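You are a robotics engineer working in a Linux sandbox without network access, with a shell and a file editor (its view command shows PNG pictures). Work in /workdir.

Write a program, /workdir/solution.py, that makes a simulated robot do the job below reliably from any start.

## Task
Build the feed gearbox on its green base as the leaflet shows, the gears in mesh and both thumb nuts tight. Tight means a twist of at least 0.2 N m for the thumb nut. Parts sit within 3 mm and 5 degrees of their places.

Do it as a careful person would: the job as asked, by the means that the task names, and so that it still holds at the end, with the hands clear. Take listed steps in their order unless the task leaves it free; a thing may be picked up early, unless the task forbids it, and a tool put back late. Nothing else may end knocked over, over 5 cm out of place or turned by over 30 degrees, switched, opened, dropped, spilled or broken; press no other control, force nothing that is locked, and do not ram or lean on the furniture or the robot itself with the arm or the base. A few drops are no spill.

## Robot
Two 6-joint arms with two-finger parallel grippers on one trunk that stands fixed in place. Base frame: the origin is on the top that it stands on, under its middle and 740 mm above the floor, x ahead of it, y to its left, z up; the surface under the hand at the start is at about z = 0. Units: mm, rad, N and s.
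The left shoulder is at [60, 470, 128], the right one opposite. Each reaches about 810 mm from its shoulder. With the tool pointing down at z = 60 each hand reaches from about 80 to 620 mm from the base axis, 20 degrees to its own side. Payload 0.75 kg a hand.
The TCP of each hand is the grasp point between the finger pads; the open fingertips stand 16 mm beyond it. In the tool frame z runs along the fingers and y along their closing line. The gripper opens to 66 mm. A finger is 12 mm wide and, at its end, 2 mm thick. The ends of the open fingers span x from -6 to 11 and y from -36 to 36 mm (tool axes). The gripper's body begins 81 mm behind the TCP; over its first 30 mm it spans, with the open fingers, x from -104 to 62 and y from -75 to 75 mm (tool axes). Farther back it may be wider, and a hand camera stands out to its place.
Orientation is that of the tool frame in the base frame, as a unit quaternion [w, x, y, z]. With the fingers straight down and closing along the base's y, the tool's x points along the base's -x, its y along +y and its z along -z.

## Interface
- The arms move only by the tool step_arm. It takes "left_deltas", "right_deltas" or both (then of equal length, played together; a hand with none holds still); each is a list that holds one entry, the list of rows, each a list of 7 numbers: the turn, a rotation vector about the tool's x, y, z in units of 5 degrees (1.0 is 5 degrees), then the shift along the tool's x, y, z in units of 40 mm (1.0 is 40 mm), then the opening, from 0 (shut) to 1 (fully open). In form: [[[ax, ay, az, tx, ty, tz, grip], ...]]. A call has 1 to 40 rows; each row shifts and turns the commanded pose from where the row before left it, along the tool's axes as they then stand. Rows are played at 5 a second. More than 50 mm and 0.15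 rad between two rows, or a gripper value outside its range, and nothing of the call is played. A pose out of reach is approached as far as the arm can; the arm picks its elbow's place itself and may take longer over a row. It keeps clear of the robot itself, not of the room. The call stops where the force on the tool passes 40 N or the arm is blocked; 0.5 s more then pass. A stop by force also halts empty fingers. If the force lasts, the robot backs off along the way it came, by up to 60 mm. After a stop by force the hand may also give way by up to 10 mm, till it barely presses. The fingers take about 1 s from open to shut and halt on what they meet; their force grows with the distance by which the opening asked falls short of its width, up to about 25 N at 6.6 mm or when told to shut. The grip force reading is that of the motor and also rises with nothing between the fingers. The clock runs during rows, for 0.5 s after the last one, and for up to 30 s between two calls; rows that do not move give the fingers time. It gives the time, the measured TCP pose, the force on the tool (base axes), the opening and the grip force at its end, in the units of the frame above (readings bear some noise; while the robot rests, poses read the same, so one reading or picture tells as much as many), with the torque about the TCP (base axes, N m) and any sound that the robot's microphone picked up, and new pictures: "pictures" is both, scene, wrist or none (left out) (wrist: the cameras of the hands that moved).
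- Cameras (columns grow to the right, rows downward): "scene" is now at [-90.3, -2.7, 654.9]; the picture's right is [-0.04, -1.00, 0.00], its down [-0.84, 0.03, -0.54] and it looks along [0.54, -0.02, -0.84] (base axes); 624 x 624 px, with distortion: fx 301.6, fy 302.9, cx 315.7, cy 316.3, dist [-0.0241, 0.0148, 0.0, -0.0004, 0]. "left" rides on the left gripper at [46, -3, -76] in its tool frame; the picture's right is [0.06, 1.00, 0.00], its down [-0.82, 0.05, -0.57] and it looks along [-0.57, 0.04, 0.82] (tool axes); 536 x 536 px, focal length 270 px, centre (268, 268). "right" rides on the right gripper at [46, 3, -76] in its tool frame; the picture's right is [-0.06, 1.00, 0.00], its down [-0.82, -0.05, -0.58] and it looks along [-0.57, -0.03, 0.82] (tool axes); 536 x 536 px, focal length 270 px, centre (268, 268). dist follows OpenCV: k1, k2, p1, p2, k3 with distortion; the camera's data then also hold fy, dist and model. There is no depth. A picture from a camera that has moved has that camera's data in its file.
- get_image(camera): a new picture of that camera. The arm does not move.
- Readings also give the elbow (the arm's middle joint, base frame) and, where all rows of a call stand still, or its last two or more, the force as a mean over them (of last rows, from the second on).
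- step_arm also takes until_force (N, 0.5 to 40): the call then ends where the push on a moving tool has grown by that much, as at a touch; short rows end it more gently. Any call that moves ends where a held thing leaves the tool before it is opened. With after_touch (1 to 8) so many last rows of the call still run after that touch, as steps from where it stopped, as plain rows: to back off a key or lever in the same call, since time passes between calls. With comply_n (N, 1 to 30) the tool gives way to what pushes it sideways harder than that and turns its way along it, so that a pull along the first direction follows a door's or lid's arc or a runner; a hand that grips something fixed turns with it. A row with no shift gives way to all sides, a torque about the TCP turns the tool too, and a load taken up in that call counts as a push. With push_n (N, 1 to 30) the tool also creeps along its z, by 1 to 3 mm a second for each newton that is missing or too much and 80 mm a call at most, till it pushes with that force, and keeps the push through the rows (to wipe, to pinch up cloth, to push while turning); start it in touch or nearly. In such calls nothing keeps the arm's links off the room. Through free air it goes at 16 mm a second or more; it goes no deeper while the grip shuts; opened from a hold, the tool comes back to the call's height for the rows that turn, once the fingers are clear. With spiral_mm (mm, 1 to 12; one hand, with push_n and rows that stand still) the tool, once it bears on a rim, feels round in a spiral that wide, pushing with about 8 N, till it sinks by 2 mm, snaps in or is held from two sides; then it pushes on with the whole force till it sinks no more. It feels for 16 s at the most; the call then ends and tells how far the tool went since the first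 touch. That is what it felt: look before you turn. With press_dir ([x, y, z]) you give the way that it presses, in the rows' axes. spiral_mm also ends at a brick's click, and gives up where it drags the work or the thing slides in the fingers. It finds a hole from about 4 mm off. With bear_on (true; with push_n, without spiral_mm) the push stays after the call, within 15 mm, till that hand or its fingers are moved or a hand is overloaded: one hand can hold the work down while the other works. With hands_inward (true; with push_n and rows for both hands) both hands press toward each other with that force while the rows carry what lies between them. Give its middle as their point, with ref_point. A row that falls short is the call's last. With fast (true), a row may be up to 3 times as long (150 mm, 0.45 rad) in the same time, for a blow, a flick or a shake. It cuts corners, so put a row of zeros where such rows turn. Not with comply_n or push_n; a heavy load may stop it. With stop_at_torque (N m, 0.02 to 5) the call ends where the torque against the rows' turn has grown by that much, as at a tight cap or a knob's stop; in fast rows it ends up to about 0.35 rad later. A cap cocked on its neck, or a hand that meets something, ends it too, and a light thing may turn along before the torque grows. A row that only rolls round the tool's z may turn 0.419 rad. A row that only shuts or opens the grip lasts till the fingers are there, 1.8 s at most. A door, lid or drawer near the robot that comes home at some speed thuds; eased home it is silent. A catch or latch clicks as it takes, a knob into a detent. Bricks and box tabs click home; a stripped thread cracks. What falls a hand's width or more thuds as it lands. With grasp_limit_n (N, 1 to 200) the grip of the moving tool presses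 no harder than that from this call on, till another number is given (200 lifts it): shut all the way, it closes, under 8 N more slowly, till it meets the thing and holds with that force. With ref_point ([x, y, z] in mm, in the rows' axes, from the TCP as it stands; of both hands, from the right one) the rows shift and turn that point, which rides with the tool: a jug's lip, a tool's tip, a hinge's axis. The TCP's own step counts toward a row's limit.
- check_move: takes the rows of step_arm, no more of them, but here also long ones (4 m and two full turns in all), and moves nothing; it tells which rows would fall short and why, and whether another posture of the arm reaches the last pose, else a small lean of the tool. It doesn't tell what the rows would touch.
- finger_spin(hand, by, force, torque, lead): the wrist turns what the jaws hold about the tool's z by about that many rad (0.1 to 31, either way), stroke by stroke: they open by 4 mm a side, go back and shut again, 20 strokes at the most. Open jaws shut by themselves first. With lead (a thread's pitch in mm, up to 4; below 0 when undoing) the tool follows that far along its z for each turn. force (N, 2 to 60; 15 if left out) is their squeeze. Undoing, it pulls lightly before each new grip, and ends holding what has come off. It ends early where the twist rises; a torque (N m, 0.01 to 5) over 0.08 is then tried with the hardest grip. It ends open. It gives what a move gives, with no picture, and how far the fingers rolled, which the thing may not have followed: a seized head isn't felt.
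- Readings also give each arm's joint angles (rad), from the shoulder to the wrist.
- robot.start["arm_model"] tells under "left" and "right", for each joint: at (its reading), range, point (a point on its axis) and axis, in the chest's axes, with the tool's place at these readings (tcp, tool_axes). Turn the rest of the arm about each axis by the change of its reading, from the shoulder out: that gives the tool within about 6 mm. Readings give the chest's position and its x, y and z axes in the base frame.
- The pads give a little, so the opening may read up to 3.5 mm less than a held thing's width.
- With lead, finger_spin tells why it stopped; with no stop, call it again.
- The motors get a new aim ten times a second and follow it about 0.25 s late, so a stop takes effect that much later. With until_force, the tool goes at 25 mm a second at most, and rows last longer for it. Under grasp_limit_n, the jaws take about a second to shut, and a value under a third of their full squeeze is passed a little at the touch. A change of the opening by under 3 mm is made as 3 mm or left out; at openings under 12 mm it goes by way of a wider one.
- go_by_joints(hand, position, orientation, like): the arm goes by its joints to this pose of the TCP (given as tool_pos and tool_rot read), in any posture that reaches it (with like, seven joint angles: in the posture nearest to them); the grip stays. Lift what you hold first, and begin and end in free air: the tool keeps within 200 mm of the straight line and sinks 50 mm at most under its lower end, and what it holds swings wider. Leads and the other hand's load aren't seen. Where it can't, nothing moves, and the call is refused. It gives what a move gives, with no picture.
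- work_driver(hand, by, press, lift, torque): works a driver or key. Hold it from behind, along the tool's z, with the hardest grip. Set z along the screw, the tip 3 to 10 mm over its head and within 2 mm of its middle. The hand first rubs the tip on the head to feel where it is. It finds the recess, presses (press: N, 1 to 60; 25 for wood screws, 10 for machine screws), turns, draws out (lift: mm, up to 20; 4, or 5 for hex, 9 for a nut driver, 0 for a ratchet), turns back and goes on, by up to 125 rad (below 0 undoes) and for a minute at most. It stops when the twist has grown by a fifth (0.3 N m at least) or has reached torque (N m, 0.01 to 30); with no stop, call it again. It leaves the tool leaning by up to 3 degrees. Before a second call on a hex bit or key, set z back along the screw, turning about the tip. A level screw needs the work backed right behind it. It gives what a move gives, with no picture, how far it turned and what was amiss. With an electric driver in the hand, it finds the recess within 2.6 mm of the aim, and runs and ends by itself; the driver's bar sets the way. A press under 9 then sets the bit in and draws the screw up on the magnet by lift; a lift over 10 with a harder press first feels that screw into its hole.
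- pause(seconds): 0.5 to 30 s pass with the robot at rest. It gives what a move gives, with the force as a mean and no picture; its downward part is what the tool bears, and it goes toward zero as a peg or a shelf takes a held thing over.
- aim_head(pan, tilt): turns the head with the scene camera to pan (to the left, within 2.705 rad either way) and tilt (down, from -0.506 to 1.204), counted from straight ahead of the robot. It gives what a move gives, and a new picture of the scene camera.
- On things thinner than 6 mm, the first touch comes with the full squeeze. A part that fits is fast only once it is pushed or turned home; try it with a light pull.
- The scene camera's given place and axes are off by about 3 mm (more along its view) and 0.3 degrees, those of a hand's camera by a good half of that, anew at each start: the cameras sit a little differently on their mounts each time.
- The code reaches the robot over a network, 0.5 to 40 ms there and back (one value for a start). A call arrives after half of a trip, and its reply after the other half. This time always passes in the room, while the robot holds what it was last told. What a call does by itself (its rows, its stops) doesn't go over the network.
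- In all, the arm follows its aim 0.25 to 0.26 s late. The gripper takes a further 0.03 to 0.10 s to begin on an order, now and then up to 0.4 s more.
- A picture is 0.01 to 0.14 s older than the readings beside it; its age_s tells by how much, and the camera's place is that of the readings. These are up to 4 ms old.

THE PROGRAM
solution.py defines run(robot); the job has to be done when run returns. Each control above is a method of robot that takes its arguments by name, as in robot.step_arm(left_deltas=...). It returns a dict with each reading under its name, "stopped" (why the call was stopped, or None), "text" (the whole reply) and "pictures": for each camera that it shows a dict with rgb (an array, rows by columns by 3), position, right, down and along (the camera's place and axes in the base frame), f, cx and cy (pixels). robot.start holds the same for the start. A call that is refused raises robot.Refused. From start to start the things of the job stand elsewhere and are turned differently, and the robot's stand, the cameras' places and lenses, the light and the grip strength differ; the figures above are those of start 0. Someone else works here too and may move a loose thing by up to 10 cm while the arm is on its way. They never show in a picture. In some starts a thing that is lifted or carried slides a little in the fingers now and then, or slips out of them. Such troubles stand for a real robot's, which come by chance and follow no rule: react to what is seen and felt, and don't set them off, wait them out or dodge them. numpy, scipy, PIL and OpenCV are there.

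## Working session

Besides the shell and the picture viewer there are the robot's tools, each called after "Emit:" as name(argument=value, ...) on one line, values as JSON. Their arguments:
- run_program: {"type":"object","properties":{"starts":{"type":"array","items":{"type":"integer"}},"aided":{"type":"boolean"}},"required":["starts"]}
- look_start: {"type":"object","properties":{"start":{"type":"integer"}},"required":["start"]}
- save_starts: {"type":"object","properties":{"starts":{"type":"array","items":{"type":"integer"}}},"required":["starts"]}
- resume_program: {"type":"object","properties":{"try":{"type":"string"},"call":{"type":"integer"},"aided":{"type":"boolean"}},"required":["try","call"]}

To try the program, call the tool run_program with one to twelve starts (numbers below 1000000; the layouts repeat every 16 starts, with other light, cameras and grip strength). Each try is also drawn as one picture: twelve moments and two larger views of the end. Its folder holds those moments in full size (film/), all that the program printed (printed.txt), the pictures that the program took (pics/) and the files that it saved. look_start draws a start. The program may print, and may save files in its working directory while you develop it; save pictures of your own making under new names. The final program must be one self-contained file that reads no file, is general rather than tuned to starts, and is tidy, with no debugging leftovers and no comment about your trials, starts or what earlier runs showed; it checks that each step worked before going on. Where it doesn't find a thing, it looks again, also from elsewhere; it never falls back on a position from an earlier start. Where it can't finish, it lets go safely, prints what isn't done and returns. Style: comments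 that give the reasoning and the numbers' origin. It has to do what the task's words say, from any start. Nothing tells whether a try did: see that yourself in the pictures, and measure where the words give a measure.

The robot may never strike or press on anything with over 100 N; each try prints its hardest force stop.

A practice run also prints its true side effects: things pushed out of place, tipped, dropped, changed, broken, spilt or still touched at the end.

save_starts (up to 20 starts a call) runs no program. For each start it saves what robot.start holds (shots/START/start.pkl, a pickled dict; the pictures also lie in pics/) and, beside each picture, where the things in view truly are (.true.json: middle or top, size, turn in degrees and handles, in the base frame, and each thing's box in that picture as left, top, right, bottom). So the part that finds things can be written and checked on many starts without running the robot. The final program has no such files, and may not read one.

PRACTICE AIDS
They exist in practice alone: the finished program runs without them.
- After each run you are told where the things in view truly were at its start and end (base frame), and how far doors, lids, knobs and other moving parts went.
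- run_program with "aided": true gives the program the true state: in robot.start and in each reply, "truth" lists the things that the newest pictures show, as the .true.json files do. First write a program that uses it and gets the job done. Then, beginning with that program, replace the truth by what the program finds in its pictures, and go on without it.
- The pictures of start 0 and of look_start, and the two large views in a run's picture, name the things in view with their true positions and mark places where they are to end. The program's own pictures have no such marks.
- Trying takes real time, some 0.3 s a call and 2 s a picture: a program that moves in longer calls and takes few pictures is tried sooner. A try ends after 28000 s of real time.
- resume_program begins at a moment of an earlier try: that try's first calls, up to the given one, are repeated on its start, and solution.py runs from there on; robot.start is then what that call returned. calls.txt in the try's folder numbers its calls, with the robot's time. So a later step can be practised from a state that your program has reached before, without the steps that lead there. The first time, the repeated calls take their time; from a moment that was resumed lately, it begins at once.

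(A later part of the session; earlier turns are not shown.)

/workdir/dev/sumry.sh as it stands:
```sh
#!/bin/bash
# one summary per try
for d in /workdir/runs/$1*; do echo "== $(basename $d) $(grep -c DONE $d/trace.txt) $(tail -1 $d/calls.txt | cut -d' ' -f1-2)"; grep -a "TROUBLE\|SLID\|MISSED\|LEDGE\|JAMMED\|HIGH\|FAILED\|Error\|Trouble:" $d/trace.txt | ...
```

```bash
cd /workdir; dev/sumry.sh 041 | cut -c1-260 | head -60; ls runs/041_start67; wc -l src/*.py
```

```text
== 041_start61 1 434 1237.5
211 c271 MISSED 
== 041_start66 1 394 1206.3
== 041_start67 0 329 764.0
077 c109 TROUBLE the fingers closed to 29.9 mm, which is not the pinion's width
083 c121 TROUBLE the fingers closed to 22.0 mm, which is not the pinion's width
090 c134 TROUBLE the fingers closed to 27.9 mm, which is not the pinion's width
097 c146 TROUBLE the fingers closed to 30.1 mm, which is not the pinion's width
104 c159 TROUBLE the fingers closed to 31.0 mm, which is not the pinion's width
143 c213 TROUBLE the right arm was stopped in row 2 (right hand): the force on the tool passed its limit at 51 N (the readings are from after the stop
148 c222 TROUBLE the right arm was stopped in row 2 (right hand): the force on the tool passed its limit at 43 N (the readings are from after the stop
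153 c233 TROUBLE the right arm was stopped in row 1 (right hand): the force on the tool passed its limit at 42 N (the readings are from after the stop
== 041_start68 1 398 1148.2
180 c224 MISSED 
== 041_start69 1 466 1265.8
061 c88 hold double gear 0.41 0.75 SLID [-0.22 0.04 5.55 -0.14 2.76 -2.06] 30.80 T[0, -2, 1] tilt 4
== 041_start70 1 408 1174.0
== 041_start71 1 429 1214.6
== 041_start78 1 436 1323.9
024 c31 MISSED 
192 c235 HIGH 
calls.txt
ck
film
film.png
pics
printed.txt
short.pkl
solution.py
tr
trace.txt
   241 src/p1_geometry.py
   203 src/p2_vision.py
    93 src/p3_parts.py
   347 src/p4_arm.py
   102 src/p5_room.py
   129 src/p6_survey.py
   213 src/p7_bench.py
   125 src/p8_grips.py
   438 src/p9_handling.py
   459 src/pa_build.py
  2350 total
```

```bash
cd /workdir; cat src/p1_geometry.py src/p3_parts.py
```

```text
import contextlib
import copy
import functools
import itertools

import cv2
import numpy as np
from scipy import ndimage
from scipy.optimize import least_squares
from scipy.spatial.transform import Rotation

# ======================================================================================
# Poses: 4 x 4 matrices in mm. A small change is six numbers: shift, then rotation vector.
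# ======================================================================================

DEG = np.pi / 180
UP = np.array([0.0, 0.0, 1.0])


def turn(vector):
    return cv2.Rodrigues(np.asarray(vector, float))[0]


def turn_vector(matrix):
    return Rotation.from_matrix(matrix).as_rotvec()


def pose(position=(0, 0, 0), axes=None):
    result = np.eye(4)
    result[:3, 3] = position
    if axes is not None:
        result[:3, :3] = axes
    return result


def upright(position, yaw=0.0):
    return pose(position, turn([0, 0, yaw]))


def inverse(frame):
    return pose(-frame[:3, :3].T @ frame[:3, 3], frame[:3, :3].T)


def carry(frame, points):
    return np.asarray(points, float) @ frame[:3, :3].T + frame[:3, 3]


def shifted(frame, shift):
    return pose(frame[:3, 3] + shift, frame[:3, :3])


def spun(frame, yaws):
    """The frame, turned about its own z by each of these angles."""
    return np.array([frame @ upright([0, 0, 0], yaw) for yaw in yaws])


def changed(frame, change, pivot=None):
    """The frame after a small change, which turns it about the pivot (its origin if none)."""
    pivot = frame[:3, 3] if pivot is None else pivot
    spin = turn(change[3:])
    return pose(pivot + spin @ (frame[:3, 3] - pivot) + change[:3], spin @ frame[:3, :3])


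def change_between(start, end, pivot=None):
    pivot = start[:3, 3] if pivot is None else pivot
    spin = end[:3, :3] @ start[:3, :3].T
    return np.r_[end[:3, 3] - pivot - spin @ (start[:3, 3] - pivot), turn_vector(spin)]


def square_axes(matrix):
    """The rotation nearest to a matrix whose entries were rounded."""
    left, _, right = np.linalg.svd(np.asarray(matrix, float))
    return left @ right


def unit(vector):
    return vector / np.maximum(np.linalg.norm(vector, axis=-1, keepdims=True), 1e-9)


def swing(start, end):
    """The shortest rotation that takes one direction to another."""
    axis = np.cross(unit(start), unit(end))
    return turn(unit(axis) * np.arctan2(np.linalg.norm(axis), unit(start) @ unit(end)))


def yaw_of(frame):
    return np.arctan2(frame[1, 0], frame[0, 0])


def lean_of(frame):
    return np.arccos(np.clip(frame[2, 2], -1, 1))


def wrap(angle, period=2 * np.pi):
    return (angle + period / 2) % period - period / 2


def heading(angle):
    return np.array([np.cos(angle), np.sin(angle), 0.0])


def hand_axes(yaw, tilt=0.0):
    """Fingers down, the hand camera looking along the yaw, the fingertips tilted that way."""
    return turn([0, 0, yaw]) @ turn([0, -tilt, 0]) @ np.diag([-1.0, 1.0, -1.0])


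def spread(shift, angle, axes=None):
    """Covariance of a small change from its standard deviations (mm, degrees) along axes."""
    sigma = np.r_[np.broadcast_to(shift, 3), np.broadcast_to(angle, 3) * DEG]
    both = np.kron(np.eye(2), np.eye(3) if axes is None else axes)
    return both @ np.diag(sigma ** 2) @ both.T


# ======================================================================================
# Shapes: the edges that a camera sees of a thing, and the solids that hide or obstruct.
# Each stands on z = 0 of its own frame. Sizes were measured in hand-camera pictures.
# ======================================================================================

class Shape:
    def __init__(self, teeth=0):
        self.points = np.zeros((0, 3))
        self.tangents = np.zeros((0, 3))
        self.barrels = []   # x, y, radius, bottom, top: their outline depends on the view
        self.rounds = []    # x, y, core radius, outer radius, bottom, top
        self.boxes = []     # x, y, half length in x, in y, bottom, top
        self.teeth = teeth

    def edge(self, points, tangents):
        self.points = np.vstack([self.points, points])
        self.tangents = np.vstack([self.tangents, unit(np.asarray(tangents, float))])
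        return self

    def line(self, start, end, step=4.0):
        start, end = np.array(start, float), np.array(end, float)
        count = max(1, round(np.linalg.norm(end - start) / step))
        along = (np.arange(count)[:, None] + 0.5) / count
        return self.edge(start + along * (end - start), np.tile(end - start, (count, 1)))

    def ring(self, radius, z, x=0.0, y=0.0, first=0.0, sweep=2 * np.pi, step=1.6):
        count = max(2, round(radius * sweep / step))
        angle = first + (np.arange(count) + 0.5) * sweep / count
        cos, sin = np.cos(angle), np.sin(angle)
        return self.edge(np.c_[x + radius * cos, y + radius * sin, np.full(count, z)],
                         np.c_[-sin, cos, np.zeros(count)])

    def barrel(self, radius, bottom, top, x=0.0, y=0.0):
        self.barrels.append((x, y, radius, bottom, top))
        self.rounds.append((x, y, radius, radius, bottom, top))
        return self

    def cylinder(self, radius, bottom, top, x=0.0, y=0.0):
        return self.barrel(radius, bottom, top, x, y).ring(radius, top, x, y).ring(radius, bottom, x, y)

    def bore(self, radius, top):
        return self.ring(radius, top, step=1.0).ring(radius, 0, step=1.0)

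    def outline(self, half_x, half_y, corner, z, step=4.0):
        """A rectangle with round corners."""
        x, y = half_x - corner, half_y - corner
        for k, (side_x, side_y) in enumerate([(1, 1), (-1, 1), (-1, -1), (1, -1)]):
            self.ring(corner, z, side_x * x, side_y * y, k * np.pi / 2, np.pi / 2, 3.0)
        for side in (-1, 1):
            self.line([side * half_x, -y, z], [side * half_x, y, z], step)
            self.line([-x, side * half_y, z], [x, side * half_y, z], step)
        return self

    def box(self, half_x, half_y, bottom, top, x=0.0, y=0.0):
        self.boxes.append((x, y, half_x, half_y, bottom, top))
        return self

    def wheel(self, teeth, bottom, top, first=0.0):
        """A spur wheel of module 2, so that its pitch radius in mm equals its number of teeth."""
        flank = np.array([[teeth - 2.3, 1.35, top], [teeth - 0.3, 1.5, top], [teeth + 1.9, 0.5, top]])
        for k in range(teeth):
            angle = first + 2 * np.pi * k / teeth
            for side in (1, -1):
                corners = flank * [1, side, 1] @ turn([0, 0, angle]).T
                self.edge((corners[1:] + corners[:-1]) / 2, corners[1:] - corners[:-1])
            self.ring(teeth - 2.6, top, first=angle + 0.7 * np.pi / teeth, sweep=0.6 * np.pi / teeth)
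        self.rounds.append((0, 0, teeth - 2.5, teeth + 2, bottom, top))
        return self

    def edges(self, eye):
        """Points and tangents of all edges, for a camera at this place in the shape's frame."""
        points, tangents = [self.points], [self.tangents]
        for x, y, radius, bottom, top in self.barrels:
            distance = np.hypot(eye[0] - x, eye[1] - y)
            if distance < 1.3 * radius:
                continue
            count = max(2, round((top - bottom) * distance / np.linalg.norm(eye - [x, y, top]) / 1.6))
            heights = bottom + (top - bottom) * (np.arange(count)[:, None] + 0.5) / count
            for side in (-1, 1):
                angle = np.arctan2(eye[1] - y, eye[0] - x) + side * np.arccos(radius / distance)
                points.append([x, y, 0] + radius * heading(angle) + heights * UP)
                tangents.append(np.tile(UP, (count, 1)))
        return np.vstack(points), np.vstack(tangents)

    def hides(self, points, eye, margin):
        """Which points the solids hide from the eye. The margin widens them; a shape that is
        tested against its own edges gets a negative one, and then teeth do not count."""
        ray = eye - points
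        ray[np.abs(ray) < 1e-6] = 1e-6
        hidden = np.zeros(len(points), bool)

        def span(axis, low, high):
            ends = (np.array([[low], [high]]) - points[:, axis]) / ray[:, axis]
            return np.maximum(ends.min(0), 0), np.minimum(ends.max(0), 1)

        for x, y, core, outer, bottom, top in self.rounds:
            enter, leave = span(2, bottom + 0.3, top - 0.3)
            offset, flat = points[:, :2] - [x, y], ray[:, :2]
            nearest = np.clip(-(offset * flat).sum(1) / (flat ** 2).sum(1), enter, leave)
            miss = np.linalg.norm(offset + nearest[:, None] * flat, axis=1)
            hidden |= (enter < leave) & (miss < (core if margin < 0 else outer) + margin)
        for x, y, half_x, half_y, bottom, top in self.boxes:
            spans = np.array([span(0, x - half_x - margin, x + half_x + margin),
                              span(1, y - half_y - margin, y + half_y + margin),
                              span(2, bottom + 0.3, top - 0.3)])
            hidden |= spans[:, 0].max(0) < spans[:, 1].min(0)
        return hidden

    def corners(self):
        """Points round the top and bottom of every solid."""
        rims = [[x, y, z] + outer * heading(angle) for x, y, _, outer, *levels in self.rounds
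                for z in levels for angle in np.arange(12) * np.pi / 6]
        sides = [[x + along * half_x, y + side * half_y, z] for x, y, half_x, half_y, *levels in self.boxes
                 for z in levels for side in (-1, 0, 1) for along in np.linspace(-1, 1, 15)]
        return np.array(rims + sides)

    def distance(self, points):
        """Distance from each point to the nearest solid, negative inside."""
        nearest = np.full(len(points), np.inf)
        for solid, is_round in [(s, True) for s in self.rounds] + [(s, False) for s in self.boxes]:
            x, y, first, second, bottom, top = solid
            offset = points[:, :2] - [x, y]
            sideways = (np.linalg.norm(offset, axis=1, keepdims=True) - second if is_round
                        else np.abs(offset) - [first, second])
            beyond = np.c_[sideways, np.abs(points[:, 2] - (bottom + top) / 2) - (top - bottom) / 2]
            nearest = np.minimum(nearest, np.linalg.norm(np.maximum(beyond, 0), axis=1)
                                 + np.minimum(beyond.max(1), 0))
        return nearest

# The holes for the shafts lie one centre distance apart, which is the sum of the pitch radii
# (26 + 14 mm) and 0.3 mm of backlash; the posts stand farther out on the same line.
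HOLE_PITCH, POST_PITCH = 40.3, 92.0
BASE_TOP, POST_TOP, STUD_TOP = 22.0, 49.4, 69.0
BORE = 6.3
REST_TOP, RACK_TOP, BOARD_TOP = 20.0, 20.0, 10.0
# The rack holds the shafts in one row, 16 mm deep, and the bushes stand in another.
SLOT_FLOOR = RACK_TOP - 16
SLOTS = [(kind, (x, y, z)) for kind, y, z in [("shaft", 32, SLOT_FLOOR), ("bush", -32, RACK_TOP)]
         for x in (-56, 0, 56)]
LABEL = np.array([[x, -39.0, BASE_TOP] for x in (-20, 0, 20)])


def base_shape():
    shape = Shape().outline(109.7, 44.75, 10.3, BASE_TOP).box(110, 45, 0, BASE_TOP)
    for x in (-HOLE_PITCH, 0, HOLE_PITCH):
        shape.ring(BORE, BASE_TOP, x, step=1.2)
    for x in (-POST_PITCH, POST_PITCH):
        shape.cylinder(8.9, BASE_TOP, POST_TOP, x).barrel(3.8, POST_TOP, STUD_TOP - 1, x).ring(2.8, STUD_TOP, x)
    for y in (-43.2, -35.1):
        shape.line([-34.3, y, BASE_TOP], [34.3, y, BASE_TOP])
    return shape


def plate_shape():
    shape = Shape().outline(107, 17.7, 6.6, 10).box(107, 18, 0, 10)
    for x, radius in [(-POST_PITCH, 4.3), (-HOLE_PITCH, 9), (0, 9), (HOLE_PITCH, 9), (POST_PITCH, 4.3)]:
        shape.ring(radius, 10, x, step=1.2)
    return shape


def pinion_from_the_side():
    """Its teeth show as stripes along the axis, however they stand."""
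    shape = Shape().barrel(15, 0, 12).ring(14.5, 0, step=4).barrel(10, 12, 26).ring(10, 26)
    for angle in np.arange(14) * np.pi / 7:
        shape.line(15.5 * heading(angle), 15.5 * heading(angle) + 12 * UP, 3)
    return shape


def nut_from_the_side():
    """So do its knurls."""
    shape = Shape().cylinder(13.55, 5.5, 17).barrel(8, 0, 5.5).ring(8, 0).bore(4.25, 17)
    for angle in np.arange(16) * np.pi / 8:
        shape.line(13.55 * heading(angle) + 6 * UP, 13.55 * heading(angle) + 16.5 * UP, 2)
    return shape


def leaflet_shape():
    """A card 420 mm wide and 265 mm high that leans back from its front edge on the x axis."""
    shape = Shape().line([-210, 0, 1], [210, 0, 1], 8)
    for x in (-210, 210):
        shape.line([x, 0, 1], [x, 100, 197], 8)
    for bottom in range(0, 265, 25):
        front = 0.51 * (bottom + 25)
        shape.box(210, (195 - front) / 2, bottom, min(bottom + 25, 270), y=(195 + front) / 2)
    return shape


SHAPES = {
    "base": base_shape(),
    "plate": plate_shape(),
    "shaft": Shape().barrel(6, 0, 66.8).ring(4.8, 68, step=0.8).ring(6, 66.8, step=1.0).ring(6, 1.8, step=1.0),
    "double gear": Shape(26).wheel(26, 0, 12, np.pi / 26).wheel(14, 14, 26).bore(BORE, 26),
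    "pinion": Shape(14).wheel(14, 0, 12).barrel(10, 12, 26).ring(10, 26).bore(BORE, 26),
    "output gear": Shape(26).wheel(26, 0, 12, np.pi / 26).bore(BORE, 12),
    "collar": Shape().cylinder(9.6, 0, 14).bore(BORE, 14),
    "bush": Shape().cylinder(11.55, 10, 20).cylinder(8.5, 0, 10).bore(BORE, 20),
    "nut": Shape().cylinder(13.55, 5.5, 17).cylinder(8, 0, 5.5).bore(4.25, 17),
    "rack": Shape().outline(85, 60, 4, 20).box(85, 60, 0, 20),
    "board": Shape().outline(105, 75, 4, 10).box(105, 75, 0, 10),
    "rest": Shape().box(80, 28, 0, 20),
    "leaflet": leaflet_shape(),
    "pole": Shape().barrel(58, 0, 45).barrel(45, 45, 130, -5).barrel(40, 130, 260, -35).barrel(40, 260, 400, -65),
    "foot": Shape().barrel(108, 0, 20).barrel(70, 20, 170).box(90, 70, 0, 70, x=-110),
}

# The angles from upright at which a part that has fallen can come to rest, by its outline and
# its centre of mass. Shaft and collar are the same either way up; the flat parts stay flat.
TUMBLES = {"shaft": [90], "collar": [90], "bush": [73, 90, 180], "nut": [46, 90, 180], "pinion": [90, 113]}
# From the side a part shows little but its outline, which any straight edge can mimic; its colour tells them apart.
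OUTLINES = SHAPES | {"shaft": Shape().barrel(6, 0, 68).ring(5.4, 68).ring(5.4, 0),
                     "pinion": pinion_from_the_side(), "nut": nut_from_the_side()}
COLOURS = {"pinion": (-0.5, 1.5, -1), "bush": (-0.5, 1.5, -1), "collar": (1, -1, 0), "nut": (-1, 0, 0.4)}
END_FOR_END = pose(68 * UP, turn([0, np.pi, 0]))


def resting(kind, place, lean=0.0, bearing=0.0):
    """The pose of a part that rests with its middle over a place, its top leaning toward the bearing."""
    axes = turn(bearing * UP) @ turn([0, lean, 0])
    corners = SHAPES[kind].corners()
    middle = axes @ (corners[:, 2].max() / 2 * UP)
    return pose(np.subtract(place, [middle[0], middle[1], (corners @ axes[2]).min()]), axes)
```

```bash
cd /workdir; cat src/p4_arm.py
```

```text
# ======================================================================================
# The hand, in the tool frame. A finger's points give y from the face of its pad outward;
# they were measured in the hand camera's pictures, the body is that of the data sheet.
# ======================================================================================

FULL_GAP = 66.0
TIP = np.array([2.5, 0.0, 16.0])    # the middle between the fingertips
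FINGER_EDGES = np.array([[(5.5, -0.06, 16), (-1, -0.06, 16)], [(-2.71, 0.26, 12.6), (-21.73, 5.58, -39.4)],
                         [(9.09, 2.54, 12.6), (16.19, 20.14, -24.4)]])
FINGER_OUTLINE = np.array([(7.5, 2, 16), (7.5, 0, 16), (-2, 0, 16), (-22, 5.6, -40), (-30, 7.5, -62),
                           (-30, 90, -62), (30, 60, -50), (16.2, 20.1, -24.4)])
# The robot keeps its hand off its own foot. By check_move, that leaves these points of the hand
# about so far from the foot's axis, give or take 15 mm.
GUARDED, GUARD_RADIUS = np.array([(0, 48, -75), (0, -48, -75), (17, 0, -126), (-37, 0, -227)]), 152


def both_fingers(points, gap):
    return [(points + [0, gap / 2, 0]) * [1, side, 1] for side in (1, -1)]


def finger_shape(gap):
    shape = Shape()
    for start, end in np.vstack(both_fingers(FINGER_EDGES, gap)):
        shape.line(start, end, 1.5)
    return shape


def hand_points(gap):
    """Points on the fingers, the body with its camera and the wrist, and the room each needs:
    little at the fingertips, which are set with care, and more where the points lie wide apart."""
    finger = [(x, y, 16 - h) for h in (0, 5, 11, 18, 27, 38, 52, 66, 82)
              for x in np.linspace(-3 - 0.36 * h, 8 + 0.3 * h, 3 + h // 30) for y in (0.09 * h, 2 + 0.48 * h)]
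    body = [(x, y, z) for x in np.linspace(-104, 62, 9) for y in np.linspace(-75, 75, 7) for z in (-81, -111)
            if z == -81 or abs(y) == 75 or x in (-104, 62)]
    camera = [(x, y, -68) for x in (40, 66) for y in (-20, 0, 20)]
    wrist = [(55 * np.cos(a), 55 * np.sin(a), z) for a in np.arange(8) * np.pi / 4 for z in (-150, -190, -235)]
    points = np.vstack(both_fingers(np.array(finger), gap) + [body, camera, wrist])
    return points, np.interp(points[:, 2], [-68, -50, 16], [8, 3, 1])


# ======================================================================================
# An arm: where it truly is for what it reads, and how to bring it to a true pose.
# ======================================================================================

JOINTS = [0, 1, 3, 4, 5, 6]         # the readings list a seventh joint that never moves


class Arm:
    # Errors that are calibrated, with their expected sizes: the joints' zeros (rad), their
    # bending under gravity (rad per N m), the foot's place and the camera's mount (mm, rad).
    ZEROS, BENDS, FOOT, MOUNT = np.s_[:6], np.s_[6:12], np.s_[12:15], np.s_[15:]
    SIZES = np.r_[[2.5 * DEG] * 6, [0.003] * 6, 5, 5, 1.5, [2.0] * 3, [0.2 * DEG] * 3]

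    def __init__(self, robot, side):
        self.robot, self.side = robot, side
        model, chest = robot.start["arm_model"][side], np.array(robot.start["chest position"])
        self.zero = np.array(model["at"])[JOINTS]
        self.limits = np.array(model["range"])[JOINTS].T
        self.origins = np.array(model["point"])[JOINTS] + chest
        self.axes = unit(np.array(model["axis"])[JOINTS])
        self.rest = pose(model["tcp"] + chest, square_axes(np.transpose(model["tool_axes"])))
        self.shoulder = self.origins[1]
        # What a radian of turn about the tool's z does to the joints: the arms are mirror images.
        self.roll = np.r_[np.zeros(5), np.sign(self.axes[5] @ self.rest[:3, 2])]
        self.mount = pose([46, -3 if side == "left" else 3, -76],
                          (inverse(self.rest) @ View(robot.start["pictures"][side]).camera)[:3, :3])
        self.usual, self.sizes = np.zeros(len(self.SIZES)), self.SIZES.copy()
        self.errors = self.usual.copy()
        self.sightings = []
        self.answers = {}   # what the robot has said about poses near its foot
        self.opening = FULL_GAP
        self.slack = self.lead = self.aim = np.zeros(6)
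        # The thing in the fingers, and its pose in the tool frame: as last seen, and as it was taken.
        self.part = self.hold = self.first_hold = None
        self.lost = None    # a part that has slipped out and is not looked for yet, and where it did
        self.note(robot.start)
        self.guess_command()

    # ---------------------------------------------------------------- kinematics

    def chain(self, angles):
        """Tool poses, and the joints' origins and axes, for one set of angles or many."""
        turns = np.asarray(angles) - self.zero
        frame = np.broadcast_to(np.eye(4), turns.shape[:-1] + (4, 4))
        origins, axes = [], []
        for k, (origin, axis) in enumerate(zip(self.origins, self.axes)):
            origins.append(frame[..., :3, :3] @ origin + frame[..., :3, 3])
            axes.append(frame[..., :3, :3] @ axis)
            twist = np.zeros((4, 4))
            twist[:3, :3], twist[:3, 3] = np.cross(np.eye(3), axis), np.cross(origin, axis)
            angle = turns[..., k, None, None]
            frame = frame @ (np.eye(4) + np.sin(angle) * twist + (1 - np.cos(angle)) * (twist @ twist))
        return frame @ self.rest, np.stack(origins, -2), np.stack(axes, -2)

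    def jacobian(self, angles):
        tool, origins, axes = self.chain(angles)
        return tool, np.concatenate([np.cross(axes, tool[..., None, :3, 3] - origins), axes], -1).swapaxes(-1, -2)

    def solve(self, targets, guess=None):
        """Joint angles for tool poses, elbow up, and whether they get there."""
        if guess is None:
            # Waist toward the target, a middle reach, and the roll that gives the target's yaw.
            waist = self.bearing(targets[..., :3, 3]) - self.bearing(self.rest[:3, 3])
            yaw = np.arctan2(-targets[..., 0, 1], targets[..., 1, 1])
            guess = np.tile([0, 0.4, 1.2, 0, 1.4, 0], waist.shape + (1,))
            guess[..., 0] = self.zero[0] + waist * self.axes[0, 2]
            guess[..., 5] = wrap(self.zero[5] + (yaw - waist) * self.axes[5, 2])
        angles = np.array(np.broadcast_to(guess, targets.shape[:-2] + (6,)))
        scale = np.array([1, 1, 1, 200, 200, 200])
        for _ in range(20):
            tool, slopes = self.jacobian(angles)
            spin = np.cross(tool[..., :3, :3], targets[..., :3, :3], axis=-2).sum(-1) / 2
            miss = np.concatenate([targets[..., :3, 3] - tool[..., :3, 3], spin], -1) * scale
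            if np.abs(miss).max() < 0.005:
                break
            slopes = (slopes * scale[:, None]).swapaxes(-1, -2)
            step = np.linalg.solve(slopes @ slopes.swapaxes(-1, -2) + 25 * np.eye(6), slopes @ miss[..., None])[..., 0]
            angles += step / np.maximum(np.abs(step).max(-1, keepdims=True) / 0.4, 1)
        return angles, np.abs(miss).max(-1) < 0.5

    def bearing(self, points):
        return np.arctan2(points[..., 1] - self.shoulder[1], points[..., 0] - self.shoulder[0])

    def off_foot(self, angles):
        """How much nearer to the foot the robot would let the hand come. It goes by the readings."""
        tools = self.chain(angles)[0]
        points = GUARDED @ tools[..., :3, :3].swapaxes(-1, -2) + tools[..., None, :3, 3]
        return np.linalg.norm(points[..., :2] - self.shoulder[:2], axis=-1).min(-1) - GUARD_RADIUS

    def loads(self, angles):
        """Gravity's torque on each joint (N m), from rough masses at elbow, wrist and hand."""
        tool, origins, axes = self.chain(angles)
        hand = tool[..., :3, 3] - 100 * tool[..., :3, 2]
        torque = np.zeros(np.shape(angles))
        for place, newtons, joints in [(origins[..., 2, :], 8, 2), (origins[..., 4, :], 7, 4), (hand, 8, 6)]:
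            torque[..., :joints] -= newtons / 1000 * np.cross(axes, place[..., None, :] - origins)[..., :joints, 2]
        return torque

    # ---------------------------------------------------------------- calibration

    def true_tool(self, angles, errors=None):
        errors = self.errors if errors is None else errors
        tool = self.chain(angles + errors[self.ZEROS] + errors[self.BENDS] * self.loads(angles))[0]
        tool[..., :3, 3] += errors[self.FOOT]
        return tool

    def true_mount(self, errors=None):
        return changed(self.mount, (self.errors if errors is None else errors)[self.MOUNT])

    def angles_for(self, targets, guess=None):
        """What the joints have to read for the tool to be truly at these poses."""
        targets = np.array(targets)
        targets[..., :3, 3] -= self.errors[self.FOOT]
        angles, reached = self.solve(targets, guess)
        return angles - self.errors[self.ZEROS] - self.errors[self.BENDS] * self.loads(angles), reached

    @property
    def tool(self):
        return self.true_tool(self.angles)

    def learn(self, view, sighting, frame, doubt):
        """Refits the errors, with a new sighting of a thing whose pose is known within `doubt`."""
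        lever = np.eye(6)
        lever[:3, 3:] = np.cross(np.eye(3), view.camera[:3, 3] - sighting.pose[:3, 3])
        # Play in the gears leaves about 0.4 mm and 0.1 degrees that no calibration explains.
        covariance = np.linalg.inv(sighting.weight + 1e-3 * np.eye(6)) + doubt + lever @ spread(0.4, 0.1) @ lever.T
        self.sightings.append((self.angles, inverse(view.camera) @ sighting.pose, frame,
                               np.linalg.inv(np.linalg.cholesky(covariance))))
        self.refit()

    def refit(self):
        angles, seen, known, whiten = (np.array(column) for column in zip(*self.sightings))

        def misfit(scaled):
            errors = self.usual + scaled * self.sizes
            found = self.true_tool(angles, errors) @ self.true_mount(errors) @ seen
            miss = np.c_[found[:, :3, 3] - known[:, :3, 3],
                         turn_vector(found[:, :3, :3] @ known[:, :3, :3].swapaxes(1, 2))]
            return np.r_[scaled, (whiten @ miss[..., None]).ravel()]

        start = (self.errors - self.usual) / self.sizes
        self.errors = self.usual + self.sizes * least_squares(misfit, start, loss="soft_l1", f_scale=3).x

    def set_mount(self, change):
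        self.usual[self.MOUNT], self.sizes[self.MOUNT] = change, np.r_[[0.4] * 3, [0.15 * DEG] * 3]
        self.refit()

    def check_mount(self, view):
        """Where this picture of the open fingers puts the camera in the tool frame."""
        fingers = View(view.picture, self.mount)
        found = fingers.fit(finger_shape(self.gap), np.eye(4), spread(2.0, 0.17), pivot=self.mount[:3, 3],
                            reaches=(8, 6, 4, 3, 2, 1.5))
        return change_between(self.mount, inverse(found.pose) @ self.mount), found.score

    # ---------------------------------------------------------------- moving

    def note(self, reply):
        self.reply = reply
        w, x, y, z = reply[self.side + "_tool_rot"]
        read = pose(reply[self.side + "_tool_pos"], Rotation.from_quat([x, y, z, w]).as_matrix())
        # The pose is read more finely than the joints, so the angles are worked back from it.
        self.angles = self.solve(read, np.array(reply[self.side + "_joint angles"])[JOINTS])[0]
        self.gap = reply[self.side + "_finger_gap"]
        return reply

    def guess_command(self):
        """After a stop the commanded pose is not told: it lies above the reading by
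        the sag of the soft joints, which is 2 mrad for each N m of gravity."""
        self.command = self.chain(self.angles - 0.002 * self.loads(self.angles) + self.slack)[0]

    def deltas(self, commands, opening):
        """Commanded poses as the rows of a call."""
        steps = [inverse(before) @ after for before, after in zip([self.command, *commands], commands)]
        return {self.side + "_deltas": [[np.r_[turn_vector(step[:3, :3]) / (5 * DEG), step[:3, 3] / 40, opening / FULL_GAP].tolist()
                                         for step in steps]]}

    def may_descend(self, tool, height, opening):
        """Whether the robot would let the hand come down from this height onto a true pose, with
        4 mm to spare. Near the foot, only the robot itself can tell."""
        outward = unit((tool[:3, 3] - self.shoulder) * [1, 1, 0])
        angles = self.angles_for([shifted(tool, up * UP + out * outward)
                                  for up, out in [(height + 60, 60), (height, -4), (height / 2, -4), (0, -4)]])[0]
        if self.off_foot(angles).min() > 20:
            return True
        key = tool.round(1).tobytes()
        if key not in self.answers:
            way = self.chain(np.vstack([np.linspace(self.angles, angles[0], 8)[1:], angles[1:]]))[0]
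            self.answers[key] = "fall short" not in self.robot.check_move(**self.deltas(way, opening))["text"]
            trace("asked", None, (), self.answers[key], self.off_foot(angles).min(), np.arccos(-tool[2, 2]) / DEG, tool[:3, 3])
        return self.answers[key]

    def play(self, commands, **options):
        """Sends commanded poses as rows, 40 to a call, until they are done or stopped."""
        for first in range(0, len(commands), 40):
            last = first + 40 >= len(commands)
            call = options if last else {k: v for k, v in options.items() if k != "pictures"}
            reply = self.note(self.robot.step_arm(**self.deltas(commands[first:first + 40], self.opening), **call))
            self.command = commands[first:first + 40][-1]
            fell_short = "out of reach" in reply["text"]
            trace_short(self, commands[first:first + 40], reply, fell_short)
            if reply["stopped"] or fell_short:
                self.guess_command()
            if self.part and self.gap < GRIPS[self.part.kind][0] - 6:
                self.lost, self.part = (self.part, self.tool[:3, 3]), None
                raise Trouble("it slipped out of the fingers")
            if fell_short:
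                raise Trouble(f"the {self.side} arm fell short of its goal")
            if reply["stopped"]:
                if "stop_at_torque" in options:
                    break
                raise Trouble(f"the {self.side} arm was {reply['stopped']}")
        return reply

    def grip(self, opening, **options):
        self.opening = min(opening, FULL_GAP)
        return self.play([self.command], **options)

    def dead_band(self, angles):
        """How far each joint's command has to lead it to overcome its friction (rad)."""
        reach = np.hypot(*(self.chain(angles)[0][:2, 3] - self.shoulder[:2]))
        return np.array([4.5, 1.5 + 0.019 * reach, 7.5, 2, 2, 4]) / 1000

    def settle(self):
        """Takes the present readings as the aim, and what the command leads them by as the sag."""
        self.aim = self.angles
        self.lead = self.solve(self.command, self.angles)[0] - self.angles - self.slack

    def follow(self, path, rest=1, touching=False, **options):
        """Moves the joints through these readings. The command keeps its lead against gravity,
        and crosses a joint's dead band where that joint turns back. A hand that is touching
        something goes on from its last aim, so that its push does not build up from call to call."""
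        if not touching:
            self.settle()
        commands = []
        for angles in path:
            band = self.dead_band(angles)
            self.slack = np.clip(self.slack + 15 * (angles - self.aim), -band, band)
            commands.append(self.chain(angles + self.lead + self.slack)[0])
            self.aim = angles
        return self.play(self.in_steps(commands) + commands[-1:] * rest, **options)

    def in_steps(self, commands):
        """Divides what is too long for a row (50 mm, 0.15 rad)."""
        result = [self.command]
        for command in commands:
            start, change = result[-1], change_between(result[-1], command)
            count = int(max(np.linalg.norm(change[:3]) / 48, np.linalg.norm(change[3:]) / 0.145)) + 1
            result += [changed(start, change * (k + 1) / count) for k in range(count)]
        return result[1:]

    def line(self, target, step=25.0, start=None):
        """Readings along a straight line to a true pose, `step` mm a row."""
        start = self.angles if start is None else start
        first = self.true_tool(start)
        change = change_between(first, target)
        count = int(max(np.linalg.norm(change[:3]), 300 * np.linalg.norm(change[3:])) / step) + 1
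        return self.angles_for([changed(first, change * (k + 1) / count) for k in range(count)], start)[0]

    def lift(self, height, **options):
        """Straight up, or where the arm would have to stretch for that, drawing in as it rises."""
        inward = unit((self.shoulder - self.tool[:3, 3]) * [1, 1, 0])
        for share in (0, 0.3, 0.7):
            target = shifted(self.tool, height * (UP + share * inward))
            if self.angles_for(target, self.angles)[1]:
                return self.follow(self.line(target, 8), **options)

    def miss(self, target, point=TIP):
        """The change that would bring the tool to a true pose, at this point of the tool."""
        return change_between(self.tool, target, carry(self.tool, point))

    def come_down(self, target, heights, point=TIP, within=1.0, **options):
        """Lowers the tool onto a true pose by way of these heights. The joints keep turning the
        same way, so that each step takes out what friction left over from the one before."""
        for height in heights:
            self.follow(self.line(shifted(target, height * UP), 8), **options)
        for _ in range(4):
            miss = self.miss(target, point)
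            if np.hypot(*miss[:2]) < within and abs(miss[2]) < 1.5 * within:
                break
            # Each move lands with a fresh scatter of its own, so a full correction would overshoot.
            self.follow(self.line(changed(self.tool, 0.75 * miss, carry(self.tool, point)), 8), **options)

    def arc(self, start, end):
        """Readings for a sweep by the joints, with the height changing evenly."""
        first, last = self.true_tool(start), self.true_tool(end)
        count = int(max(np.linalg.norm(last[:3, 3] - first[:3, 3]) / 36, np.abs(end - start).max() / 0.125)) + 1
        share = np.arange(1, count + 1) / count
        angles = start + share[:, None] * (end - start)
        tools = self.true_tool(angles)
        tools[:, 2, 3] = first[2, 3] + share * (last[2, 3] - first[2, 3])
        level, reached = self.angles_for(tools, angles)
        return np.where(reached[:, None], level, angles)

    def look(self):
        """The hand camera's picture, taken with the last move if there is one."""
        picture = (self.reply.get("pictures") or {}).get(self.side)
        if picture is None or self.reply is self.robot.start:
            picture = self.robot.get_image(camera=self.side)["pictures"][self.side]
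        view = View(picture, self.true_mount())
        blind = np.zeros(view.blind.shape, np.uint8)
        cv2.fillPoly(blind, [view.project(outline).astype(np.int32)
                             for outline in both_fingers(FINGER_OUTLINE, self.gap)], 1)
        view.blind = cv2.dilate(blind, np.ones((7, 7), np.uint8)) > 0
        view.camera = self.tool @ view.camera
        return view
```

```bash
cd /workdir; cut -c1-220 runs/041_start67/trace.txt | sed -n 70,200p
```

```text
070 c102 register 0.82 196 [ 0.23 -0.44  0.95 -0.06 -0.06  0.07]
071 c102 released 0.85 209 [-0.63  0.39  0.24] T[-1, 0, -1] tilt 0
072 c104 survey [('pinion', [134, -336])]
073 c105 ways [(0, 0.25, 102), (74, 0.23, 151), (89, 0.29, 176), (180, 0.47, 155)]
074 c105 examine pinion pinion 0.74 161 bush 0.47 155 [ 141.14 -343.1    -0.38] 0.73 T[-1, 2, 0] tilt 0
075 c106 examine pinion pinion 0.67 157 [ 141.12 -342.51   -0.82] 1.40 T[-1, 2, 1] tilt 0
076 c109 closed 29.90 [-0.56 -0.11  0.61]
077 c109 TROUBLE the fingers closed to 29.9 mm, which is not the pinion's width
078 c114 survey [('pinion', [141, -342])]
079 c116 examine pinion pinion 0.77 153 [ 140.52 -344.12    0.26] 1.32 T[0, 4, 0] tilt 0
080 c117 asked True 14.48 28.90 [ 142.89 -342.15   33.43]
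081 c118 examine pinion pinion 0.77 151 [ 141.68 -343.61    0.66] 1.04 T[-1, 4, -1] tilt 0
082 c121 closed 22.00 [ 0.14  0.72 -1.32]
083 c121 TROUBLE the fingers closed to 22.0 mm, which is not the pinion's width
084 c127 survey [('pinion', [141, -343])]
085 c128 asked True 14.71 38.98 [ 148.38 -341.46   31.3 ]
086 c129 examine pinion pinion 0.73 157 [ 139.98 -343.84   -0.28] 1.13 T[0, 2, 0] tilt 0
087 c130 asked True 17.35 38.87 [ 146.48 -341.31   30.37]
088 c131 examine pinion pinion 0.78 155 [ 139.91 -344.47   -0.48] 2.05 T[0, 2, 0] tilt 0
089 c134 closed 27.90 [1.07 0.53 0.47]
090 c134 TROUBLE the fingers closed to 27.9 mm, which is not the pinion's width
091 c139 survey [('pinion', [139, -344])]
092 c140 asked True 3.09 31.74 [ 136.76 -337.91   30.92]
093 c141 examine pinion pinion 0.82 155 [ 142.76 -345.98   -0.46] 0.69 T[-3, 4, 0] tilt 0
094 c142 asked True -0.21 29.36 [ 140.81 -340.37   31.21]
095 c143 examine pinion pinion 0.81 163 [ 142.88 -345.45   -1.06] 0.47 T[-3, 4, 1] tilt 0
096 c146 closed 30.10 [ 0.07 -0.63 -0.32]
097 c146 TROUBLE the fingers closed to 30.1 mm, which is not the pinion's width
098 c151 survey [('pinion', [142, -345])]
099 c152 asked True 17.97 40.28 [ 148.05 -343.75   31.35]
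100 c154 examine pinion pinion 0.83 151 [ 139.44 -345.68    0.18] 0.85 T[1, 4, 0] tilt 0
101 c155 asked True 14.07 39.30 [ 143.91 -343.72   32.67]
102 c156 examine pinion pinion 0.77 151 [ 140.25 -345.29    0.71] 0.95 T[0, 3, -1] tilt 0
103 c159 closed 31.00 [ 0.17 -0.5   0.67]
104 c159 TROUBLE the fingers closed to 31.0 mm, which is not the pinion's width
105 c165 survey [('pinion', [140, -345])]
106 c166 examine pinion pinion 0.75 156 [ 142.03 -346.89   -0.13] 1.03 T[-2, 5, 0] tilt 0
107 c167 examine pinion pinion 0.74 157 [ 141.65 -346.7    -0.33] 0.47 T[-2, 5, 0] tilt 0
108 c170 closed 21.20 [ 0.69 -0.91 -0.63]
109 c171 hold pinion 0.46 0.46  [ 1.04  0.62  0.56 -0.09  0.21  1.38] 21.20 T[-1, 4, 0] tilt 1
110 c172 hold pinion 0.50 0.50  [ 1.45  0.48  0.61 -0.03 -0.03  0.73] 21.20 T[-4, 2, 1] tilt 2
111 c172 register 0.86 131 [ 3.55  0.14 -0.16  0.46  0.5   0.38]
112 c173 hold pinion 0.49 0.49  [ 1.32  0.44  0.79 -0.05 -0.15  0.76] 21.20 T[-5, 1, 1] tilt 1
113 c173 register 0.91 128 [-0.24 -0.21 -0.2  -0.02 -0.06 -0.02]
114 c175 above [ 0.31 -0.62 56.17] 0.13 [ 0.5 -7.6 -1.8]
115 c176 sink 44 r1.6 [-2.32  0.32 51.37] 0.77 [-0.9 -0.5  6.9]
116 c177 sink 39 r0.0 [-1.18 -0.58 41.98] 0.22 [1.  0.9 2.1]
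117 c178 sink 14 r0.0 [-0.53  0.4  18.11] 0.32 [-0.3  0.2  3.4]
118 c179 sink 4 r1.0 [0.25 0.46 2.84] 0.51 [0.2 1.1 0.6]
119 c180 sink -4 r0.0 [ 0.34  0.68 -0.02] 0.18 [ 0.3 -0.2  2.7]
120 c182 register 0.85 111 [ 0.15 -0.06  0.2  -0.07  0.08 -0.13]
121 c182 released 0.77 83 [ 0.24 -0.28 -0.69] T[-4, 1, 0] tilt 0
122 c184 survey [('collar', [286, -287])]
123 c185 examine collar collar 0.94 104 [ 289.63 -288.03   10.77] 0.52 T[-2, 0, -1] tilt 0
124 c186 examine collar collar 0.92 106 [ 289.94 -288.1    11.17] 0.74 T[-2, 0, -1] tilt 0
125 c193 closed 18.70 [-5.15  2.86 -2.89]
126 c194 hold collar 0.82 0.82  [-1.01  0.82  0.44  0.07 -0.82  0.28] 18.70 T[-2, 1, -1] tilt 2
127 c195 hold collar 0.72 0.72  [-0.92  0.83  0.12  0.16 -0.41  0.29] 18.70 T[0, 1, -1] tilt 1
128 c195 register 0.85 233 [-3.27  0.46  0.01 -0.35 -0.45 -0.31]
129 c196 hold collar 0.68 0.68  [-0.93  0.81  0.09  0.06 -0.39  0.3 ] 18.70 T[0, 1, -1] tilt 1
130 c196 register 0.89 195 [-0.32 -0.19 -0.21 -0.02 -0.09  0.01]
131 c198 above [-0.21  0.16 54.88] 0.28 [0.8 1.1 2.2]
132 c199 sink 44 r1.6 [ 1.   -1.5  43.29] 0.44 [-0.7 -1.   1.6]
133 c200 sink 28 r0.0 [ 0.39 -1.13 30.49] 0.32 [-0.3  1.4  2.3]
134 c201 sink 15 r0.0 [ 0.8  -0.33 17.14] 0.41 [-1.   0.3  2.5]
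135 c202 sink 4 r0.0 [ 0.56 -0.28  6.44] 0.39 [0.3 2.4 2. ]
136 c203 sink -4 r0.0 [ 0.3  -0.22  0.84] 0.35 [0.8 1.2 9.3]
137 c205 register 0.80 232 [-0.03 -0.21  0.55  0.14  0.11  0.02]
138 c205 released 0.91 53 [ 0.13 -0.02  0.5 ] T[-1, 1, -1] tilt 0
139 c207 survey [('double gear', [107, -232])]
140 c208 examine output gear double gear 0.43 280 output gear 0.80 196 [ 112.46 -240.24   -0.91] 0.29 T[-1, 1, 1] tilt 0
141 c209 examine output gear output gear 0.77 196 [ 112.7  -240.35   -0.41] 0.79 T[-2, 1, 0] tilt 0
142 c213 SHORT right [70. 70.] [ 1.38 -0.05  2.49 -0.04  0.69 -0.02] [ 1.39 -0.09  2.47 -0.04  0.75 -0.03] [ 111. -234.    3.] clock: 490.5
143 c213 TROUBLE the right arm was stopped in row 2 (right hand): the force on the tool passed its limit at 51 N (the readings are from after the stop); the commanded pose is now the measured one
144 c217 survey [('output gear', [112, -240])]
145 c218 examine output gear output gear 0.80 196 [ 113.53 -240.72   -0.59] 0.29 T[-3, 2, 1] tilt 0
146 c219 examine output gear output gear 0.82 196 [ 113.28 -241.05   -0.55] 0.48 T[-2, 2, 1] tilt 0
147 c222 SHORT right [36. 36.] [ 1.37 -0.07  2.5  -0.01  0.71 -1.75] [ 1.37 -0.1   2.48 -0.01  0.75 -1.76] [ 108. -239.    5.] clock: 513.4
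148 c222 TROUBLE the right arm was stopped in row 2 (right hand): the force on the tool passed its limit at 43 N (the readings are from after the stop); the commanded pose is now the measured one
149 c226 survey [('output gear', [113, -241])]
150 c227 examine output gear output gear 0.68 196 [ 113.77 -239.62   -0.45] 0.19 T[-3, 1, 0] tilt 0
151 c228 examine output gear output gear 0.66 196 [ 113.9  -239.46   -0.17] 0.12 T[-3, 0, 0] tilt 0
152 c233 SHORT right [44. 44.] [ 1.38 -0.05  2.5  -0.02  0.7   2.13] [ 1.36 -0.09  2.48 -0.02  0.74  2.1 ] [ 108. -240.    0.] clock: 538.8
153 c233 TROUBLE the right arm was stopped in row 1 (right hand): the force on the tool passed its limit at 42 N (the readings are from after the stop); the commanded pose is now the measured one
154 c237 survey [('output gear', [113, -239])]
155 c238 examine output gear output gear 0.73 196 [ 113.25 -239.5    -0.7 ] 0.35 T[-2, 1, 1] tilt 0
156 c239 examine output gear output gear 0.72 196 [ 113.4  -239.57    0.05] 0.94 T[-2, 1, 0] tilt 0
157 c242 SHORT right [51. 51.] [ 1.38 -0.07  2.49 -0.03  0.71  0.92] [ 1.38 -0.1   2.48 -0.04  0.73  0.93] [ 110. -236.    6.] clock: 559.0
158 c242 TROUBLE the right arm was stopped in row 2 (right hand): the force on the tool passed its limit at 46 N (the readings are from after the stop); the commanded pose is now the measured one
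159 c246 survey [('output gear', [113, -239])]
160 c248 examine output gear output gear 0.72 196 [ 114.14 -240.57   -0.89] 0.51 T[-3, 2, 1] tilt 0
161 c249 examine output gear output gear 0.73 196 [ 114.08 -240.52   -0.33] 0.46 T[-3, 2, 0] tilt 0
162 c252 SHORT right [49. 49.] [ 1.37 -0.07  2.5  -0.    0.71 -2.75] [ 1.37 -0.1   2.48 -0.03  0.74 -2.72] [ 107. -239.    5.] clock: 585.5
163 c252 TROUBLE the right arm was stopped in row 2 (right hand): the force on the tool passed its limit at 44 N (the readings are from after the stop); the commanded pose is now the measured one
164 c257 survey [('output gear', [114, -240])]
165 c258 examine output gear output gear 0.73 196 [ 113.81 -241.98   -0.89] 0.14 T[-3, 3, 1] tilt 0
166 c259 examine output gear output gear 0.75 196 [ 113.66 -242.19   -0.63] 0.51 T[-3, 3, 1] tilt 0
167 c264 SHORT right [73. 73.] [ 1.56  0.12  2.33 -0.26  0.99 -0.45] [ 1.56  0.08  2.31 -0.27  1.02 -0.43] [ 105. -238.   -0.] clock: 616.7
168 c264 TROUBLE the right arm was stopped in row 2 (right hand): the force on the tool passed its limit at 41 N (the readings are from after the stop); the commanded pose is now the measured one
169 c268 survey [('output gear', [113, -242])]
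170 c269 examine output gear output gear 0.76 196 [ 110.9  -239.89   -0.56] 0.51 T[0, 1, 1] tilt 0
171 c270 examine output gear output gear 0.81 196 [ 111.34 -239.87   -0.31] 0.86 T[0, 1, 0] tilt 0
172 c276 SHORT right [52. 52.] [1.03 0.15 2.36 0.44 1.01 0.74] [1.02 0.11 2.34 0.46 1.05 0.73] [ 111. -243.   -3.] clock: 640.5
173 c276 TROUBLE the right arm was stopped in row 2 (right hand): the force on the tool passed its limit at 41 N (the readings are from after the stop); the commanded pose is now the measured one
174 c280 survey [('output gear', [111, -239])]
175 c281 examine output gear output gear 0.54 196 [ 110.68 -237.3     0.71] 0.25 T[0, -2, -1] tilt 0
176 c282 examine output gear output gear 0.49 196 [ 110.47 -237.45    0.12] 0.27 T[1, -2, 0] tilt 0
177 c286 closed 55.10 [-0.97  1.91 -0.06]
178 c287 hold output gear 0.36 0.36  [-0.71 -0.34 -0.15  0.04 -0.3   0.19] 55.10 T[1, -2, 0] tilt 1
179 c288 hold output gear 0.49 0.49  [-1.52 -0.1   0.28 -0.02 -0.32 -0.2 ] 55.10 T[-2, 0, -1] tilt 1
180 c288 register 0.80 122 [ 1.09  1.06 -1.01 -0.36  0.4  -0.2 ]
181 c290 hold output gear 0.47 0.47  [-1.35 -0.    0.09 -0.07 -0.1  -0.5 ] 55.10 T[-2, 0, -1] tilt 0
182 c290 register 0.83 87 [-0.12 -0.66  0.61  0.22 -0.08 -0.27]
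183 c292 above [ 0.05 -0.71 40.7 ] 0.04 [-4.8  6.1 -1.2]
184 c293 sink 30 r1.6 [ 3.44  0.88 39.51] 1.18 [1.4 0.9 6.4]
185 c293 MISSED 
186 c294 sink 53 r0.0 [-0.1  -0.69 50.64] 0.18 [ 1.1 -0.8 -5.6]
187 c295 hold output gear 0.48 0.48  [-1.59 -0.1   0.33 -0.16 -0.32 -0.08] 55.10 T[-1, 0, -1] tilt 0
188 c295 register 0.79 120 [ 0.1   0.39 -0.26 -0.16  0.23  0.16]
189 c296 hold output gear 0.45 0.45  [-1.55 -0.05  0.17 -0.34 -0.38 -0.1 ] 55.10 T[-2, -1, -1] tilt 0
190 c296 register 0.82 89 [ 0.15 -0.07  0.18  0.23 -0.27 -0.23]
191 c302 above [-1.67 -1.13 39.17] 0.35 [ 1.5 -2.2 -2.9]
192 c303 sink 30 r2.2 [ 3.3   0.71 39.61] 1.14 [1.2 0.8 6. ]
193 c303 MISSED 
194 c304 sink 53 r0.0 [ 0.79 -0.76 53.69] 0.21 [-0.7 -0.3 -5.1]
195 c305 hold output gear 0.45 0.45  [-1.62 -0.07  0.29 -0.28 -0.29 -0.01] 55.10 T[-1, -1, -1] tilt 1
196 c305 register 0.79 116 [ 0.07  0.17 -0.25 -0.19  0.22  0.16]
197 c306 hold output gear 0.46 0.46  [-1.53 -0.02  0.26 -0.2  -0.13 -0.28] 55.10 T[-1, -1, -2] tilt 0
198 c306 register 0.84 86 [ 0.22 -0.23  0.42  0.15 -0.19 -0.11]
199 c312 above [-0.79 -1.12 39.86] 0.42 [ 1.7 -3.7 -2.9]
200 c313 sink 30 r2.8 [ 4.34 -1.03 39.37] 1.33 [-2.4  3.8  6.2]
```

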